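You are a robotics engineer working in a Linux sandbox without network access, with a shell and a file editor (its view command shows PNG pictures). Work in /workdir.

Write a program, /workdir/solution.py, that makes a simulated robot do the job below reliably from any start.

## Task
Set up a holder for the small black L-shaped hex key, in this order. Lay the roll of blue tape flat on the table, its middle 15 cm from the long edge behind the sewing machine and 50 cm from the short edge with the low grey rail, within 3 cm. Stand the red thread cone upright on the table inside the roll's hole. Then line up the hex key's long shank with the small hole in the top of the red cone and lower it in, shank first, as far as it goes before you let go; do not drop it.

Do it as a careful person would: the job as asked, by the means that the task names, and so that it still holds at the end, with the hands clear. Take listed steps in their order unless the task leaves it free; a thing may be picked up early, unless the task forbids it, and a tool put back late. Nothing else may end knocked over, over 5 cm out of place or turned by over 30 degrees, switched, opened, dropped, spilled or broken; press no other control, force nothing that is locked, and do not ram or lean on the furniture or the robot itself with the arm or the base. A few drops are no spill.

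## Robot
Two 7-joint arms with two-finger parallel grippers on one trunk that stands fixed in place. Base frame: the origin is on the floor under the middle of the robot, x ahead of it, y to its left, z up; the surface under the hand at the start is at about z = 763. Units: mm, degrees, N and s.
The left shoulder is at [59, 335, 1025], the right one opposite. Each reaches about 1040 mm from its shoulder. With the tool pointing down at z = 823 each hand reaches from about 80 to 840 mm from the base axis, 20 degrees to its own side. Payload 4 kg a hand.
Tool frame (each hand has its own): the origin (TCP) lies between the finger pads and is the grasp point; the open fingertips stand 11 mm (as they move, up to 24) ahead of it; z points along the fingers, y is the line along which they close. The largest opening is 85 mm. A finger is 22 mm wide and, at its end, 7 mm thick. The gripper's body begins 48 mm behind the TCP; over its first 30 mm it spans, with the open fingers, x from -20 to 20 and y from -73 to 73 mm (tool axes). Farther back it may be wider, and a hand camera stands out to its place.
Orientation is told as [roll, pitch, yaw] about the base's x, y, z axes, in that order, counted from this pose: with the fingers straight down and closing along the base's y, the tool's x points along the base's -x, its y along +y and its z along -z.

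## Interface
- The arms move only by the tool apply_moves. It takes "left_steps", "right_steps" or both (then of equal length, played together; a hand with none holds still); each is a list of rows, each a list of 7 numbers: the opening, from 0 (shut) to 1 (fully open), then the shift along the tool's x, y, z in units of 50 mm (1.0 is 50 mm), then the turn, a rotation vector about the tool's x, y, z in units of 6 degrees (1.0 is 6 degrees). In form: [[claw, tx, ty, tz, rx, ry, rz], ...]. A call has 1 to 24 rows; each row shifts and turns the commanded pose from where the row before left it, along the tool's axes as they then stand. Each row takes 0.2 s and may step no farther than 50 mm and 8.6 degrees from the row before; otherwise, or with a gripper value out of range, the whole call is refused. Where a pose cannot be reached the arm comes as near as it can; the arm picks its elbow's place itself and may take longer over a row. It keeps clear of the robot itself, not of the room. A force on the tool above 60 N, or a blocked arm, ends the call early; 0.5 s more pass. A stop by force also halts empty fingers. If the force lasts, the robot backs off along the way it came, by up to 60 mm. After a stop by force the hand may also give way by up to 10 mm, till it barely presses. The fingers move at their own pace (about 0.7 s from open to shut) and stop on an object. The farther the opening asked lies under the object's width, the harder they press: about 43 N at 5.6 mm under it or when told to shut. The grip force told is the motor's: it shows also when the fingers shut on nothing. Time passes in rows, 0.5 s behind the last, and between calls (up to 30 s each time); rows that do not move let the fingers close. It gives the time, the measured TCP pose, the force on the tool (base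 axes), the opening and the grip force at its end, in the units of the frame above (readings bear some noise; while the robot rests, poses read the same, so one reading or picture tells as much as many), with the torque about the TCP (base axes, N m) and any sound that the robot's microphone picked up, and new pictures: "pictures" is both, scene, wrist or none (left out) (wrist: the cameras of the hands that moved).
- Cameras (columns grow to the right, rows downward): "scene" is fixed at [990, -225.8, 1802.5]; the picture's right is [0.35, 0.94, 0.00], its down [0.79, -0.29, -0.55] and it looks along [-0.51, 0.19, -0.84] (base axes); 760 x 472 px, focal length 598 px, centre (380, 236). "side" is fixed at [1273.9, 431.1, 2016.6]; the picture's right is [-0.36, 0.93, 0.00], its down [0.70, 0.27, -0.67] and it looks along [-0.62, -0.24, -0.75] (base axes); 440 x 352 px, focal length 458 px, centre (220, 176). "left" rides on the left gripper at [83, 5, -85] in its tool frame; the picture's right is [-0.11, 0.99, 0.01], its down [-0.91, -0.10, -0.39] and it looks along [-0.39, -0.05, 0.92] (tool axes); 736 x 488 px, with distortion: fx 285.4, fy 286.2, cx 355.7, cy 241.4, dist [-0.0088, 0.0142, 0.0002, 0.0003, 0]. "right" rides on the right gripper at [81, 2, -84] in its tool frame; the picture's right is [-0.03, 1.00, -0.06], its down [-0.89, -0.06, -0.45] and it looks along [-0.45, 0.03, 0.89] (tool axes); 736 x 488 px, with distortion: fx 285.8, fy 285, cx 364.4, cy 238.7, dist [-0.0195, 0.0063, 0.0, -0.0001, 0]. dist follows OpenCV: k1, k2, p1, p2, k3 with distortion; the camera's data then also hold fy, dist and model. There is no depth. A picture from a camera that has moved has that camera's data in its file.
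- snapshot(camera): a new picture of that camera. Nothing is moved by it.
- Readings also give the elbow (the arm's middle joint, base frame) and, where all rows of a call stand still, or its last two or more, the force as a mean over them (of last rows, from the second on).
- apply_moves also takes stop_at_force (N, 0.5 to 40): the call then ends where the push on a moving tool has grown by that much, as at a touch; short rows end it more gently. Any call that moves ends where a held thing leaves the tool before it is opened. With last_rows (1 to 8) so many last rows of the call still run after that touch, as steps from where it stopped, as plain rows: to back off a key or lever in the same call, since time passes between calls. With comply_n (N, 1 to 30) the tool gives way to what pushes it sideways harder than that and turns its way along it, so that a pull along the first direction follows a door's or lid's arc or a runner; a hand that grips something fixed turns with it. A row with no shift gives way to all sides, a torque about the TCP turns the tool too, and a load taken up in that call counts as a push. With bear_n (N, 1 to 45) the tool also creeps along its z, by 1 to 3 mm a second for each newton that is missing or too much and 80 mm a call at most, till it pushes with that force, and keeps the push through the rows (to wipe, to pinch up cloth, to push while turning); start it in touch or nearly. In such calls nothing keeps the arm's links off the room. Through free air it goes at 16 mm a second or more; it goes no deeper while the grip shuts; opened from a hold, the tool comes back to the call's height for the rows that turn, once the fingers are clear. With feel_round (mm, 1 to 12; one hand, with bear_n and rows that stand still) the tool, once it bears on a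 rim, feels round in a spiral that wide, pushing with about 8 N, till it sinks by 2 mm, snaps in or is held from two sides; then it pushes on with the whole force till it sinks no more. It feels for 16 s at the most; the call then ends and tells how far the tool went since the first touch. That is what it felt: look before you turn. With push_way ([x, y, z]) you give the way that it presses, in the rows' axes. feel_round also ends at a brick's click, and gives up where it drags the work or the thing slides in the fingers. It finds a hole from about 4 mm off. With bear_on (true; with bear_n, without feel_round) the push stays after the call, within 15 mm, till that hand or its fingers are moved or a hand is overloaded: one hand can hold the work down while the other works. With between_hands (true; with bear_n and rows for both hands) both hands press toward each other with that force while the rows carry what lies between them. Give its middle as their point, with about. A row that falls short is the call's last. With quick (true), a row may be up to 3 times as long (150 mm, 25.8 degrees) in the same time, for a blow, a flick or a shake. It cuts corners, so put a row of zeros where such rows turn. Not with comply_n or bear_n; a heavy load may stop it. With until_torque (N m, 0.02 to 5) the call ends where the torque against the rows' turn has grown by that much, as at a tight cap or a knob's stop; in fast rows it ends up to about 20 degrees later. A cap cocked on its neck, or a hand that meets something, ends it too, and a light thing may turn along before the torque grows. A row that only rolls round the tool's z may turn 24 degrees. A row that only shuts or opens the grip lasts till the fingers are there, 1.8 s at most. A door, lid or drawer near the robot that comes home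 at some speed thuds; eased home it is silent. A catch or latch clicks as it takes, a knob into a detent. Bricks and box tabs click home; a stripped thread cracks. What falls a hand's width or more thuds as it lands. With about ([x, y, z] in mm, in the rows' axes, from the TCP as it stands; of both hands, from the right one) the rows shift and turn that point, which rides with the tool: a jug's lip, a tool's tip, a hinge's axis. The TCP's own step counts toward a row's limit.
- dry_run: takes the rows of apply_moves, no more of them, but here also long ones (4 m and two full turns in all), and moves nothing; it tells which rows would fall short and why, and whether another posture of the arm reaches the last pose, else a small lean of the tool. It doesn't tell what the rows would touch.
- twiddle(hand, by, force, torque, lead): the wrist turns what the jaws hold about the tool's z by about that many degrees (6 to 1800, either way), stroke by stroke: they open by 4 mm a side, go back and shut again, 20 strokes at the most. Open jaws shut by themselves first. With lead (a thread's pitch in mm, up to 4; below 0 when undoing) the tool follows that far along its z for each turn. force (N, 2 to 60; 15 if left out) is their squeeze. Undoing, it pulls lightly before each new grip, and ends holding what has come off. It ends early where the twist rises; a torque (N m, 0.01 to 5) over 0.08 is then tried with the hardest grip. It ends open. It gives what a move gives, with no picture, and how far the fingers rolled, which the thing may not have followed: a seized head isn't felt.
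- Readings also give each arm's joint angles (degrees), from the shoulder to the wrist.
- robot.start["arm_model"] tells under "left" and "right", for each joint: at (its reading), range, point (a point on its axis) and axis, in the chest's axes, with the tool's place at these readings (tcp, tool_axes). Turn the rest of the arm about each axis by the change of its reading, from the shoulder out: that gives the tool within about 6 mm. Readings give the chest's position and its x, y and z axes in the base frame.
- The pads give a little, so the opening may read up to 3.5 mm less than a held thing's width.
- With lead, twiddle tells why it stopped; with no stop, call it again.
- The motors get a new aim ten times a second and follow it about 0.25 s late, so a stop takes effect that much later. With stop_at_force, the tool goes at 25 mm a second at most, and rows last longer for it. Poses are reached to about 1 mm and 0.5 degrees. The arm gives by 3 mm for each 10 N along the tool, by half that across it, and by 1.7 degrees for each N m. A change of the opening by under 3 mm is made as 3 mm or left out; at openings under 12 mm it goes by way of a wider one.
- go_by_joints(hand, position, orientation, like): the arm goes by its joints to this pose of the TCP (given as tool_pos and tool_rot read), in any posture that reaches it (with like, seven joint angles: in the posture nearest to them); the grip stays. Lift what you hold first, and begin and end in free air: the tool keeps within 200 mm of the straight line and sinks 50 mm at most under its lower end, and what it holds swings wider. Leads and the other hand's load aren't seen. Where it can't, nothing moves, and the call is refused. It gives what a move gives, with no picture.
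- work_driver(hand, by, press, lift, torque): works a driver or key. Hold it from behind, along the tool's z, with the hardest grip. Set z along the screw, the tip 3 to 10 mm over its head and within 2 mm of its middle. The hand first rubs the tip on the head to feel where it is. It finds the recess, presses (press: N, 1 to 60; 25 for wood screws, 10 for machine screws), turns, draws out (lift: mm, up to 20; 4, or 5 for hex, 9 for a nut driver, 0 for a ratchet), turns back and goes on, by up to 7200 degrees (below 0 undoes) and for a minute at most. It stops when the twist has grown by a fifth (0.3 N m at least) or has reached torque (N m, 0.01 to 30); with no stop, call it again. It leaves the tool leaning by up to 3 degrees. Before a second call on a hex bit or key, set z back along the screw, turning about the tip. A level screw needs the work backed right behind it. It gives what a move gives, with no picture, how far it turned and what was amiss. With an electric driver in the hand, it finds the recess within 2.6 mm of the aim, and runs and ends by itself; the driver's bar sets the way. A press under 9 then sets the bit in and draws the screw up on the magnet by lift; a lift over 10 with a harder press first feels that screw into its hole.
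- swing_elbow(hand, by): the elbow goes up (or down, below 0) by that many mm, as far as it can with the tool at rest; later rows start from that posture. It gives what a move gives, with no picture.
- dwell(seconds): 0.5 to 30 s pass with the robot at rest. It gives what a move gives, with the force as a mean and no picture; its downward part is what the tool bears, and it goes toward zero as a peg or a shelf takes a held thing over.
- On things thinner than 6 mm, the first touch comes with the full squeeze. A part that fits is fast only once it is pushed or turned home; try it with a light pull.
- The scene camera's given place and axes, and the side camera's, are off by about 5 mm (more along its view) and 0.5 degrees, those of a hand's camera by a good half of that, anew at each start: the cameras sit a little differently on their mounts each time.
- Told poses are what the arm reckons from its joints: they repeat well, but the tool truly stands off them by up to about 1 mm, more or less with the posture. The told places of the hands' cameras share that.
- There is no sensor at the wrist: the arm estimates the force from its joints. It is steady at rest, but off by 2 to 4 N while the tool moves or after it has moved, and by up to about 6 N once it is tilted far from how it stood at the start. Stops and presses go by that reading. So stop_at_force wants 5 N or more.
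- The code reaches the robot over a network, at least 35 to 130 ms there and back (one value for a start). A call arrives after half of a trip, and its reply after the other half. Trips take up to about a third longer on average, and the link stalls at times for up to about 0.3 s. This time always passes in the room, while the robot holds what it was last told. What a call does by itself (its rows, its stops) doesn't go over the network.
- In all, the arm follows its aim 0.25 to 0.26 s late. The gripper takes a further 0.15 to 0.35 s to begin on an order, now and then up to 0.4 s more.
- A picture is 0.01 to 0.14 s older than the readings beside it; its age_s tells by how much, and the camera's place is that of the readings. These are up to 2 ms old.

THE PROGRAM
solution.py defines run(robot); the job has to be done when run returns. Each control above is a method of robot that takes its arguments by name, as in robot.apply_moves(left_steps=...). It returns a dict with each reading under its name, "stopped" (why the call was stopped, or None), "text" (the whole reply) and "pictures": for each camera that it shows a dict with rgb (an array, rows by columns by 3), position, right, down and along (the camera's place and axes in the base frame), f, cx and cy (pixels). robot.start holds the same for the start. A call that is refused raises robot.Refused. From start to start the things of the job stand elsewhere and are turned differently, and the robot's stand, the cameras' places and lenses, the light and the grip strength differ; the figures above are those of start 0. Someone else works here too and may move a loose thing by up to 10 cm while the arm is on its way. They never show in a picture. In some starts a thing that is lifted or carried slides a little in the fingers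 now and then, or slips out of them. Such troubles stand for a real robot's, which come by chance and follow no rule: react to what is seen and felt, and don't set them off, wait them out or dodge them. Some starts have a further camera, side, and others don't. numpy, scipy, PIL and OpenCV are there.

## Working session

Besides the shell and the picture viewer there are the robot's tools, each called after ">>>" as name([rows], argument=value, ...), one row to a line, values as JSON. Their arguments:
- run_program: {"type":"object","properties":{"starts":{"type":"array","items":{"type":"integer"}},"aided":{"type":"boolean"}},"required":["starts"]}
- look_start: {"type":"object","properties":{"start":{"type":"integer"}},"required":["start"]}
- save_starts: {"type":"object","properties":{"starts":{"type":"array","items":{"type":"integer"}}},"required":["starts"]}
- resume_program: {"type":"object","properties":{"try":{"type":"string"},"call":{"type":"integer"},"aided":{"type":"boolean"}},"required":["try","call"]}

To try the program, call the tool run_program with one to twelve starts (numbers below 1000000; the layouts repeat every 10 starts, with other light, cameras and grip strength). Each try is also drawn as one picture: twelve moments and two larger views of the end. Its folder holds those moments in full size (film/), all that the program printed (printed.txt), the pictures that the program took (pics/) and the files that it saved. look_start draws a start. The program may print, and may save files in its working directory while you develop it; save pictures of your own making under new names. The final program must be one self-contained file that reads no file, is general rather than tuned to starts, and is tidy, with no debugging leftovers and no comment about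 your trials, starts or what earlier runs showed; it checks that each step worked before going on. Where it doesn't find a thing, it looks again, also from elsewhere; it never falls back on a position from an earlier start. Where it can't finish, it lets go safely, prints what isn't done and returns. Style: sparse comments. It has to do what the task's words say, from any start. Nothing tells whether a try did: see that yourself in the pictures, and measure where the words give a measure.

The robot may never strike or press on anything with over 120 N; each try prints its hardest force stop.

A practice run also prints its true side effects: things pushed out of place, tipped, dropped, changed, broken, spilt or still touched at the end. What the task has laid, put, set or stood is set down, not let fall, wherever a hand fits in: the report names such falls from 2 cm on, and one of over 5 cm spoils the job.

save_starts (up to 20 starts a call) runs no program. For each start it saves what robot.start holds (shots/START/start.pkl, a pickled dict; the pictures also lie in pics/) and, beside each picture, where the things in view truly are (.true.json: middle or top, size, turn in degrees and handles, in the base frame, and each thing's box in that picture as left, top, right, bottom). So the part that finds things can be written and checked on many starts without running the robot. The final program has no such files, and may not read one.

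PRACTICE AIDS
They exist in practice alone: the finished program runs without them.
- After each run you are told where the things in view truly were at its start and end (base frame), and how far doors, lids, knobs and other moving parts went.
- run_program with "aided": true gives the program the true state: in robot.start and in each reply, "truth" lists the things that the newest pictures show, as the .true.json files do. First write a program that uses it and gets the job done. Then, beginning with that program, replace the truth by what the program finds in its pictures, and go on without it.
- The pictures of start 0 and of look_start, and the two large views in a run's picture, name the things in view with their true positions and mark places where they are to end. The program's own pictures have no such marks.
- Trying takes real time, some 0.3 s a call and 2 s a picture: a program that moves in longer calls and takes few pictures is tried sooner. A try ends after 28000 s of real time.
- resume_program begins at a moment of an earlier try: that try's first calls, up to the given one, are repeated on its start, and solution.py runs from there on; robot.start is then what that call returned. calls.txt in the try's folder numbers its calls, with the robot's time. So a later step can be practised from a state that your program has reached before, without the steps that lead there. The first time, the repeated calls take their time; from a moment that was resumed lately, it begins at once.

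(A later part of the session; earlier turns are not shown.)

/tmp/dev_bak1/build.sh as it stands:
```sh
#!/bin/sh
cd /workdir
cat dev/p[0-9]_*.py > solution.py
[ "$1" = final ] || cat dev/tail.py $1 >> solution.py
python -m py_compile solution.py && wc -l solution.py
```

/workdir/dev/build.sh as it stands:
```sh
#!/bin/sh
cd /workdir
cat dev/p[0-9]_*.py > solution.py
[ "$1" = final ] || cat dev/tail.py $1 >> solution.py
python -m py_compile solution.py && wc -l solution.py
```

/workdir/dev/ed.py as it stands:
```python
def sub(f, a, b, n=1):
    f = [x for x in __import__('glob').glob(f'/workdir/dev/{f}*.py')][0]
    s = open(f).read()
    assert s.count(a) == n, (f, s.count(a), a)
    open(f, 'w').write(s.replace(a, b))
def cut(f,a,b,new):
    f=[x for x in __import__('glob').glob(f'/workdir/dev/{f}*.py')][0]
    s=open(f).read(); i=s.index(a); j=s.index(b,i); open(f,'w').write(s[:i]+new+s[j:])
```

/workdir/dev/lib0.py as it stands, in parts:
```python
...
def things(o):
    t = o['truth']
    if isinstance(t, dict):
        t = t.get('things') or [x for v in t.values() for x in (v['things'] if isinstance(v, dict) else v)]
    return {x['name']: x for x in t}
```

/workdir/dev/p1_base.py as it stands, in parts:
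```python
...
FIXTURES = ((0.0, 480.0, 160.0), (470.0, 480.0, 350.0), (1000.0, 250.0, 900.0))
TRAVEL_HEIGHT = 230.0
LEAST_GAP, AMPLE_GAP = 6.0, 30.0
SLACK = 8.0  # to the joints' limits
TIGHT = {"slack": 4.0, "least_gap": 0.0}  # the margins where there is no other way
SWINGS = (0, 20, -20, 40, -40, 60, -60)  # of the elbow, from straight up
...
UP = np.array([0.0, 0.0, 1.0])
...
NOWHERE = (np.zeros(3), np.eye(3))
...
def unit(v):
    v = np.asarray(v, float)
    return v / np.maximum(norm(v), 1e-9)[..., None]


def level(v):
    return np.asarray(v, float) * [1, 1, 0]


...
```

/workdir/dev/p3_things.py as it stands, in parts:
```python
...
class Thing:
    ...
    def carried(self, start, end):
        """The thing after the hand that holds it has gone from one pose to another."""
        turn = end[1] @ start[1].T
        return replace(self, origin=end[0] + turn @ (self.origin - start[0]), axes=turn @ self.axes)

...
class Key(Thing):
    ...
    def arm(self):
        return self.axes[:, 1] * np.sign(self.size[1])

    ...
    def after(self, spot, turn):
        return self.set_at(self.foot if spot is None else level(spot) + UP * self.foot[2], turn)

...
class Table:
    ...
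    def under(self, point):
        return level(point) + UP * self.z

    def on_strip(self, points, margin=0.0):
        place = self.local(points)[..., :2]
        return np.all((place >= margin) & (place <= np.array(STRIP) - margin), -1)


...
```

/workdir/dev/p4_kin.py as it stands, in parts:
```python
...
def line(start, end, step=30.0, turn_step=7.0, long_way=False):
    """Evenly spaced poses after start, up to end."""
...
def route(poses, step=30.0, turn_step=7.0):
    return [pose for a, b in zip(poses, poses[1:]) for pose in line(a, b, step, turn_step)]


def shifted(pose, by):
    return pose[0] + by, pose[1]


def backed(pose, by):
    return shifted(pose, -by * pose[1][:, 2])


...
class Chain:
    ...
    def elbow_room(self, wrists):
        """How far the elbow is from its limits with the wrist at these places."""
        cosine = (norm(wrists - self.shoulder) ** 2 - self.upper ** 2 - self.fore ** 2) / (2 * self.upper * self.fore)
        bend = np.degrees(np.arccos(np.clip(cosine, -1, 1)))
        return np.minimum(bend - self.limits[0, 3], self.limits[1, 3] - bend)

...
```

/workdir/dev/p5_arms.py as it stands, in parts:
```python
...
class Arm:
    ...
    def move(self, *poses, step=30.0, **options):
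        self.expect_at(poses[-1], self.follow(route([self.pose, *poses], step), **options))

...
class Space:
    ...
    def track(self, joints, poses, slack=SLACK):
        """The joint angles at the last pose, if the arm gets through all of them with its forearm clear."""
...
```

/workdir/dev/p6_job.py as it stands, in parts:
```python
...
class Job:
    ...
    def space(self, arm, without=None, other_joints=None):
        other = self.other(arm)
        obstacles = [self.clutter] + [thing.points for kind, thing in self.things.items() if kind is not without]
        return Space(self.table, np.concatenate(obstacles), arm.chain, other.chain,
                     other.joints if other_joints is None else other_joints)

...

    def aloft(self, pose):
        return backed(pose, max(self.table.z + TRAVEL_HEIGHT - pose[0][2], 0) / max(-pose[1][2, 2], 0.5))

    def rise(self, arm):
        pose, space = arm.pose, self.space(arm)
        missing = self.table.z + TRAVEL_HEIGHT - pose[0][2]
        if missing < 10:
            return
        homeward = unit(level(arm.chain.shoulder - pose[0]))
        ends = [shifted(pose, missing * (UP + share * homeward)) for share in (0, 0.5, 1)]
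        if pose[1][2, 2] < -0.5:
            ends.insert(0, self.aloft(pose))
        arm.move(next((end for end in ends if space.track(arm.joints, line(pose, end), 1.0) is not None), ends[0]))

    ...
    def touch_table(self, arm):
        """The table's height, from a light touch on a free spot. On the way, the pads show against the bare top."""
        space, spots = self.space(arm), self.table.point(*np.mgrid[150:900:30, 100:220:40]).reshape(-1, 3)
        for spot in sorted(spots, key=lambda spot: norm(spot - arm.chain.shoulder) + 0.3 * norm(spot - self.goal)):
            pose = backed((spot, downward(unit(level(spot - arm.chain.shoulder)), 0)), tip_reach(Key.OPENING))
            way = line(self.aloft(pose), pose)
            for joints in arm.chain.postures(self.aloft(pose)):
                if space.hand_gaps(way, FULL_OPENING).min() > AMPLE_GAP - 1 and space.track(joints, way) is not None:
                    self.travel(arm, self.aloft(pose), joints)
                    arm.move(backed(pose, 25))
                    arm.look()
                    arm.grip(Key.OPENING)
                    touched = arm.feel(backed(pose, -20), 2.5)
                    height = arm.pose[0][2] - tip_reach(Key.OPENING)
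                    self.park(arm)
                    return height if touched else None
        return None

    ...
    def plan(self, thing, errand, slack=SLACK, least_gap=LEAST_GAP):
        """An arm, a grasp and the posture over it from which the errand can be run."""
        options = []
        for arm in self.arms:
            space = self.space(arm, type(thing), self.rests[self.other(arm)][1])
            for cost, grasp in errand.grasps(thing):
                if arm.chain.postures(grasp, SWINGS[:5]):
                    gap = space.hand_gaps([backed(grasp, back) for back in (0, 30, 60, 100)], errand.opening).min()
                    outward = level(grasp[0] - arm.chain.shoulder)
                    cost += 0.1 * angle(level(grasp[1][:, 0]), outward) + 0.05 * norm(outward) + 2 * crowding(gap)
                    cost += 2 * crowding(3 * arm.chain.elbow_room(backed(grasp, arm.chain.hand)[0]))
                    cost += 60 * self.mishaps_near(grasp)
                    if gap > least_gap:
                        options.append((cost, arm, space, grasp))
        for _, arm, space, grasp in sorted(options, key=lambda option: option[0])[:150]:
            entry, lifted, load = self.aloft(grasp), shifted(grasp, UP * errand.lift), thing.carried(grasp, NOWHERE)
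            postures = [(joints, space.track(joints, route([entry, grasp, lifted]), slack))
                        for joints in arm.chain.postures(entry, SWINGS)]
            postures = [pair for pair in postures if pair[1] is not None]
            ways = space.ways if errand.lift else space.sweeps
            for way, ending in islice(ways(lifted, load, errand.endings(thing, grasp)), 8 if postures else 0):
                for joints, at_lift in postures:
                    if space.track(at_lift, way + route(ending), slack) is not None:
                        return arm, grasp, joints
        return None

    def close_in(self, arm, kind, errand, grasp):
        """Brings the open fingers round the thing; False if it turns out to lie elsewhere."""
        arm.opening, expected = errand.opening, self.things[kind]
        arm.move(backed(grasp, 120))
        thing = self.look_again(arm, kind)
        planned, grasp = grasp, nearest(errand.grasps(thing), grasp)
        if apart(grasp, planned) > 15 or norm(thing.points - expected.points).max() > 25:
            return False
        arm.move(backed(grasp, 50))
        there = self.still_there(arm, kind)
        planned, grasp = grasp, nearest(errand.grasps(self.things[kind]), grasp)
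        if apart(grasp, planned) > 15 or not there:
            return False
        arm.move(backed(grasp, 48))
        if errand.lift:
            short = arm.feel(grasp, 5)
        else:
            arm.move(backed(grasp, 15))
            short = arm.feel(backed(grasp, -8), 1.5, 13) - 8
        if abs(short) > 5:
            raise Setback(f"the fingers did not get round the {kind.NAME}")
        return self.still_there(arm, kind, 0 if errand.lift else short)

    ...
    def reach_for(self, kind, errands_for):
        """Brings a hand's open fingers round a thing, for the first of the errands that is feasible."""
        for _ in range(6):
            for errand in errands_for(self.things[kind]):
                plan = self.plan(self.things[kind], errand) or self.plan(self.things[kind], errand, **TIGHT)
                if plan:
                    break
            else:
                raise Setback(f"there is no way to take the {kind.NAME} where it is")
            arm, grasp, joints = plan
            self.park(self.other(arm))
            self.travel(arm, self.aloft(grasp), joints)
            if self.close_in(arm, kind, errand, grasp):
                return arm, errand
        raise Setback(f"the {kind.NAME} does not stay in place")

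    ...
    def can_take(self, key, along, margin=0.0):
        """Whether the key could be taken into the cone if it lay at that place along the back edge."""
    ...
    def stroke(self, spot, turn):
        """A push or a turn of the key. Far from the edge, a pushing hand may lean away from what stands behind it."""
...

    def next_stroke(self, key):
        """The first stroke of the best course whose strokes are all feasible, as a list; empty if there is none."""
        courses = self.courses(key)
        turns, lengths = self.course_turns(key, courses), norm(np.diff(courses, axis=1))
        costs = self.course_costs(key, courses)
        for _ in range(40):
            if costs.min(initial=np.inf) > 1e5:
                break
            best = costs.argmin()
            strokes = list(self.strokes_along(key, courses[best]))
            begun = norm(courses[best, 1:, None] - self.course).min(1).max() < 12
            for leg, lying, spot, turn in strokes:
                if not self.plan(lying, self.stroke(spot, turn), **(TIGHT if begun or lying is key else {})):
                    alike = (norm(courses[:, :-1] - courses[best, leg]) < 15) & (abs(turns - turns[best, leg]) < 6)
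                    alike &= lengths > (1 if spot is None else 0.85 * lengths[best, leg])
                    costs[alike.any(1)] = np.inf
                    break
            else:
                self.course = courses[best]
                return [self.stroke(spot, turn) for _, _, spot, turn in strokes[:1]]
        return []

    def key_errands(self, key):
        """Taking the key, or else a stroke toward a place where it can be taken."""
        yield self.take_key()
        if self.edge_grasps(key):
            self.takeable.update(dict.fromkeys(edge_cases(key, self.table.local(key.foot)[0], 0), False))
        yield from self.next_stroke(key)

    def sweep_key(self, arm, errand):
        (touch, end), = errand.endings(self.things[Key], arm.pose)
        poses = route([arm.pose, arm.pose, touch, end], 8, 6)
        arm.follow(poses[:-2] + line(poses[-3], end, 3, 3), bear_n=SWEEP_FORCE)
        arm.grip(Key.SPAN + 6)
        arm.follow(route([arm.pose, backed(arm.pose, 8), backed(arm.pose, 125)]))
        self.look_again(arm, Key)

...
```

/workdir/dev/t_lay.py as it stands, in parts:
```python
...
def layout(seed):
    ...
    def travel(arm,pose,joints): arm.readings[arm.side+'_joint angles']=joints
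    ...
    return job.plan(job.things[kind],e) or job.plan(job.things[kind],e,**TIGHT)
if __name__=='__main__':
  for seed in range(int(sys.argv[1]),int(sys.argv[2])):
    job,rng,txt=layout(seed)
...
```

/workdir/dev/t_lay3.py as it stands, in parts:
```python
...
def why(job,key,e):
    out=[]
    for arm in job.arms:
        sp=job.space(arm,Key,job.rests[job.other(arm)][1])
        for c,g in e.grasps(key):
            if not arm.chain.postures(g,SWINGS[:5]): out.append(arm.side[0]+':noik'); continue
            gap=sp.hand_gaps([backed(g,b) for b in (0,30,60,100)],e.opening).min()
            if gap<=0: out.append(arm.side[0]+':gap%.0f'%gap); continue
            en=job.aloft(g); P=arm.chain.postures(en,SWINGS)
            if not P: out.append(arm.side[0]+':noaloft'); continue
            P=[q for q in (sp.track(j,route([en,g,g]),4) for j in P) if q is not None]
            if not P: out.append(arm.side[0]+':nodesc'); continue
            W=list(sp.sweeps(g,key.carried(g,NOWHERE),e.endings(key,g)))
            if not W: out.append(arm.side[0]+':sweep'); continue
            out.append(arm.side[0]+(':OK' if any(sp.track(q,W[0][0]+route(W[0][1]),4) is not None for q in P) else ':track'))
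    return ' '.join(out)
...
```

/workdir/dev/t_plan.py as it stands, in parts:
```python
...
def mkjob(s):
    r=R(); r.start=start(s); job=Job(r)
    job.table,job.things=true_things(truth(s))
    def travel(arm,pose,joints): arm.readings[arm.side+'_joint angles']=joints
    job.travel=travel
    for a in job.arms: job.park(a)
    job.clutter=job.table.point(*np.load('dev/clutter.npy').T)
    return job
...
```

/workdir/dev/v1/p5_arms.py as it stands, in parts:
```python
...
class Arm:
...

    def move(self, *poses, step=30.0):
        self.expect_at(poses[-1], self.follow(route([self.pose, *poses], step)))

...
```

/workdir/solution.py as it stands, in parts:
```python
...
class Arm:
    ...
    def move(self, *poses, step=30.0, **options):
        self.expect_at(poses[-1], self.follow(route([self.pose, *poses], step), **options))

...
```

```bash
cd /workdir && rm -rf dev/v3 && mkdir dev/v3 && cp dev/p[0-9]_*.py dev/v3/ && python - <<'EOF'
exec(open('dev/ed.py').read())
sub('p6','''    def aloft(self, pose):
        return backed(pose, max(self.table.z + TRAVEL_HEIGHT - pose[0][2], 0) / max(-pose[1][2, 2], 0.5))
''','''    def aloft(self, arm, pose):
        """The pose backed off to travelling height, and drawn homeward if it is out of reach there."""
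        pose = backed(pose, max(self.table.z + TRAVEL_HEIGHT - pose[0][2], 0) / max(-pose[1][2, 2], 0.5))
        pulls = np.outer(range(0, 70, 15), unit(level(arm.chain.shoulder - pose[0])))
        room = arm.chain.elbow_room(backed(pose, arm.chain.hand)[0] + pulls)
        return shifted(pose, pulls[np.minimum(room, SLACK).argmax()])
''')
sub('p6','ends.insert(0, self.aloft(pose))','ends.insert(0, self.aloft(arm, pose))')
sub('p6','''            way = line(self.aloft(pose), pose)
            for joints in arm.chain.postures(self.aloft(pose)):''','''            entry = self.aloft(arm, pose)
            way = line(entry, pose)
            for joints in arm.chain.postures(entry):''')
sub('p6','self.travel(arm, self.aloft(pose), joints)','self.travel(arm, entry, joints)')
sub('p6','''            entry, lifted, load = self.aloft(grasp), shifted(grasp, UP * errand.lift), thing.carried(grasp, NOWHERE)
            postures = [(joints, space.track(joints, route([entry, grasp, lifted]), slack))
                        for joints in arm.chain.postures(entry, SWINGS)]
''','''            entry, lifted = self.aloft(arm, grasp), shifted(grasp, UP * errand.lift)
            descent, load = route([entry, backed(grasp, STAND_OFF), grasp, lifted]), thing.carried(grasp, NOWHERE)
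            postures = [(joints, space.track(joints, descent, slack)) for joints in arm.chain.postures(entry, SWINGS)]
''')
sub('p6','arm.move(backed(grasp, 120))','arm.move(backed(grasp, STAND_OFF))')
sub('p6','backed(arm.pose, 125)','backed(arm.pose, STAND_OFF + 5)')
sub('p6','self.travel(arm, self.aloft(grasp), joints)','self.travel(arm, self.aloft(arm, grasp), joints)')
sub('p1','''TRAVEL_HEIGHT = 230.0
''','''TRAVEL_HEIGHT = 230.0
STAND_OFF = 120.0  # how far short of a grasp the hand stops for a close look
''')
sub('p6','''    def next_stroke(self, key):
        """The first stroke of the best''','''    def first_stroke(self, key):
        """The first stroke of the best''')
sub('p6','''    def key_errands(self, key):''','''    def next_stroke(self, key):
        """The first stroke of a course, or else a push to a more open spot from which there is one."""
        yield from self.first_stroke(key)
        spots = self.table.under(key.foot) + np.outer((70, -70, 120, -120, 200, -200), key.arm)
        for spot in spots[self.table.on_strip(spots, 45)]:
            if self.plan(key, self.stroke(spot, 0), **TIGHT) and self.first_stroke(key.after(spot, 0)):
                yield self.stroke(spot, 0)

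    def key_errands(self, key):''')
EOF
sed -i 's/job.aloft(g)/job.aloft(arm,g)/' dev/t_lay3.py
sed -i "s/for seed in range(int(sys.argv\[1\]),int(sys.argv\[2\])):/for seed in eval(sys.argv[1]):/" dev/t_lay.py
export OMP_NUM_THREADS=1
(python dev/t_lay.py 64,93,82 > /tmp/l1.txt 2>&1 &) ; python dev/t_lay.py 29, > /tmp/l2.txt 2>&1; sleep 5; cat /tmp/l1.txt /tmp/l2.txt
```

```text
64 OK rob(911,-279,42) roll[756. 193.] cone[600. 140.] roll left cone left True (405,210,110) r (406,212,22) r (404,211,-2) r (399,90,0) r (394,15,1) READY r TAKE 3s
93 OK rob(678,-423,15) roll[752. 155.] cone[599. 275.] roll left cone left True (378,252,-75) r (380,251,-1) r (377,90,1) r (379,16,1) READY r TAKE 4s
82 BAD rob(664,-539,13) roll[550. 128.] cone[694. 247.] roll left cone left True (319,229,-106) NONE 3s LATE (319,229,-106) NONE 3s
29 OK rob(521,-255,-3) roll[496. 146.] cone[597.  97.] roll right cone left True (398,283,90) tight r (471,286,85) r (472,285,118) r (277,184,119) r (273,182,42) r (380,68,44) r (381,71,-2) r (378,17,-0) READY r TAKE 36s
```

```bash
cd /workdir && export OMP_NUM_THREADS=1
(python dev/t_lay.py 'range(200,320)' > /tmp/l1.txt 2>&1 &) ; python dev/t_lay.py 'range(320,440)' > /tmp/l2.txt 2>&1; while pgrep -f 'dev/t_lay.py [r]ange' >/dev/null; do sleep 5; done; cat /tmp/l1.txt /tmp/l2.txt | cut -d' ' -f2 | sort | uniq -c; grep -hv ' OK ' /tmp/l1.txt /tmp/l2.txt; grep -c LATE /tmp/l1.txt /tmp/l2.txt
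```

```text
Still running in the background as job /tmp/bash_jobs.1000/b87746f6b97a (pid 10125).
```

```bash
cat /tmp/bash_jobs.1000/b87746f6b97a/stdout
```

```text
      8 BAD
    232 OK
206 BAD rob(857,-324,34) roll[719. 241.] cone[866. 254.] roll left cone left True (357,243,-86) NONE 3s LATE (357,243,-86) NONE 2s
208 BAD rob(957,-308,43) roll[719. 259.] cone[633. 184.] roll left cone left True (245,276,-15) NONE 2s LATE (245,276,-15) NONE 2s
262 BAD rob(751,-485,18) roll[580. 187.] cone[781. 256.] roll left cone left True (229,272,-7) NONE 2s LATE (229,272,-7) NONE 2s
313 BAD rob(516,-228,-1) roll[577.  87.] cone[814.  96.] MIRR roll left cone left True (449,218,-115) NONE 68s LATE (449,218,-115) NONE 23s
317 BAD rob(981,-297,49) roll[519. 128.] cone[768. 119.] roll left cone left True (233,73,156) NONE 1s LATE (233,73,156) NONE 1s
350 BAD rob(979,-306,45) roll[598.  66.] cone[853.  45.] roll right cone left True (243,121,-174) NONE 2s LATE (243,121,-174) NONE 2s
424 BAD rob(490,-473,4) roll[563. 233.] cone[688. 241.] roll left cone left True (429,260,36) NONE 4s LATE (429,260,36) NONE 4s
439 BAD rob(857,-378,33) roll[566. 194.] cone[721.  78.] MIRR roll left cone left True (271,272,-95) NONE 2s LATE (271,272,-95) NONE 2s
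/tmp/l1.txt:5
/tmp/l2.txt:5
```

```bash
cd /workdir && cat > dev/t_lay4.py <<'EOF'
src=open('dev/t_lay.py').read(); exec(src[:src.index("if __name__=='__main__':\n  for seed")])
for s in sys.argv[1:]:
    job=layout(int(s))[0] if int(s)>9 else mkjob(int(s))
    k0=job.things[Key]
    for sg in (-1,1):
        key=replace(k0,size=abs(k0.size)*[1,sg]); t=time.time()
        print(s,sg,''.join('#' if job.can_take(key,a) else '.' for a in range(120,900,20)),round(time.time()-t),flush=True)
EOF
export OMP_NUM_THREADS=1; grep -h MIRR /tmp/l1.txt /tmp/l2.txt | cut -d' ' -f1-3 | tr '\n' ';'; echo
(python dev/t_lay4.py 313 2 > /tmp/m1.txt 2>&1 &) ; python dev/t_lay4.py 4 6 0 > /tmp/m2.txt 2>&1; sleep 5; cat /tmp/m1.txt /tmp/m2.txt
```

```text
209 OK rob(530,-238,-6);210 OK rob(542,-449,1);212 OK rob(495,-259,3);215 OK rob(233,-462,-26);221 OK rob(492,-215,2);223 OK rob(690,-393,16);231 OK rob(564,-294,-1);233 OK rob(529,-298,-1);243 OK rob(565,-223,5);251 OK rob(567,-287,-2);269 OK rob(514,-285,5);273 OK rob(557,-241,5);274 OK rob(56,-335,-45);281 OK rob(569,-286,-0);287 OK rob(664,-488,11);302 OK rob(545,-350,1);306 OK rob(496,-294,4);307 OK rob(541,-241,5);311 OK rob(528,-243,2);313 BAD rob(516,-228,-1);320 OK rob(544,-486,2);321 OK rob(569,-259,3);322 OK rob(517,-281,-3);327 OK rob(487,-249,-4);337 OK rob(495,-228,5);340 OK rob(136,-325,-43);373 OK rob(804,-289,32);380 OK rob(463,-240,5);382 OK rob(523,-224,4);391 OK rob(572,-252,4);397 OK rob(555,-254,-2);401 OK rob(506,-304,4);422 OK rob(543,-266,-3);436 OK rob(511,-297,5);439 BAD rob(857,-378,33);
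313 -1 ............################........... 34
313 1 .................################...... 31
2 -1 ...#.......##################.......... 34
2 1 .........########################...... 32
4 -1 .......#####################........... 20
4 1 ....................#############...... 29
6 -1 ......####.#.###############........... 25
6 1 ..........######################....... 21
0 -1 ...##..#####################........... 20
0 1 #........#.#...##################...... 33
```

```bash
cd /workdir && dev/build.sh final && python - <<'EOF'
import ast,re,collections
src=open('solution.py').read()
tree=ast.parse(src)
words=collections.Counter(re.findall(r'[A-Za-z_]\w*',src))
names=set()
for n in ast.walk(tree):
    if isinstance(n,(ast.FunctionDef,ast.ClassDef)): names.add(n.name)
    if isinstance(n,ast.Name) and isinstance(n.ctx,ast.Store): names.add(n.id)
    if isinstance(n,ast.Attribute) and isinstance(n.ctx,ast.Store): names.add(n.attr)
    if isinstance(n,ast.alias): names.add(n.asname or n.name)
print('unused',[n for n in names if words[n]<2])
for f in ast.walk(tree):
    if isinstance(f,ast.FunctionDef):
        loads={n.id for n in ast.walk(f) if isinstance(n,ast.Name) and isinstance(n.ctx,ast.Load)}
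        st={n.id for n in ast.walk(f) if isinstance(n,ast.Name) and isinstance(n.ctx,ast.Store)}|{a.arg for a in f.args.args}
        u=st-loads-{'_','self'}
        if u: print(f.name,u)
print('long',[i+1 for i,l in enumerate(src.split('\n')) if len(l)>120 or l!=l.rstrip()])
print(re.findall(r'.*(?:truth|open\(|pickle|start \d|TODO|debug).*',src))
print('blank runs',len(re.findall(r'\n{4,}',src)))
EOF
grep -n '#' solution.py; grep -n 'print(' solution.py; grep -n 'move(.*=' solution.py | grep -v 'step=[0-9]*)'
```

```text
1799 solution.py
unused []
long []
[]
blank runs 0
23:STRIP = (1220.0, 480.0)  # the part of the table behind the sewing machine
24:# Kept out of, as (from along, from inward, up to height): the work beside the machine, the machine, its thread stand.
27:STAND_OFF = 120.0  # how far short of a grasp the hand stops for a close look
29:SLACK = 8.0  # to the joints' limits
30:TIGHT = {"slack": 4.0, "least_gap": 0.0}  # the margins where there is no other way
31:SWINGS = (0, 20, -20, 40, -40, 60, -60)  # of the elbow, from straight up
35:STEERING = 10.0  # how far the key may be turned in the course of a push
45:# ---------------------------------------------------------------- geometry
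106:# ---------------------------------------------------------------- pictures
291:# ---------------------------------------------------------------- the things
319:    SLIP, PLAY = (5.0, 1.5, 5.0), (2.0, 8.0, 2.0)  # in the fingers, along and about the tool's axes
384:    CORE, HOLE, HEIGHT = 0.728, 0.675, 0.445  # as shares of the radius
468:    REACH = 57.0  # from the middle of the shank to the end of the short arm
469:    SPAN = 55.0  # the opening with which it is pushed and turned on the table
470:    TURNING_ROOM = 38.0  # how far from the edge it has to lie for that
471:    FOOTING = 16.0  # how much of the short arm stays on the table when the rest juts over the edge
472:    BITE = 10.0  # how far the fingertips then reach past it
534:    edge: float = 0.0  # how far inward of that line the back edge was last seen from close by
742:        bare = 1 - closed(1 - closed(view.bare, 0), 9)  # pale spots on a thing are not the table
756:# ---------------------------------------------------------------- the arms' kinematics
816:        self.limits[0, 3] = 18.0  # the elbow stays bent
877:# ---------------------------------------------------------------- the arms
886:        self.load = None  # what it holds, in the tool's frame
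1087:# ---------------------------------------------------------------- the job
1091:    grasps: object  # thing -> costs and poses of the hand
1092:    endings: object  # thing, grasp -> lists of poses for the last part of its way
1094:    lift: float  # 0 for a stroke over the table
1117:        self.mishaps = []  # poses of a hand in which something went wrong
1138:    # ---- getting about
1193:    # ---- looking
1251:            self.things[Key] = seen  # a look from close by tells more
1269:    # ---- taking and putting
1479:    # ---- the three steps
1791:            print(f"Setback: {setback}")
1794:            print("The holder is set up, with the key in it.")
1799:    print("Not done: " + "; ".join(job.undone))
953:    def move(self, *poses, step=30.0, **options):
```

```bash
cd /workdir && python - <<'EOF'
exec(open('dev/ed.py').read())
sub('p5','def move(self, *poses, step=30.0, **options):','def move(self, *poses, step=30.0):')
sub('p5','route([self.pose, *poses], step), **options))','route([self.pose, *poses], step)))')
EOF
dev/build.sh final && md5sum solution.py
```

```text
1799 solution.py
5c4c49c37428266deccc9b90036eb0d0  solution.py
```

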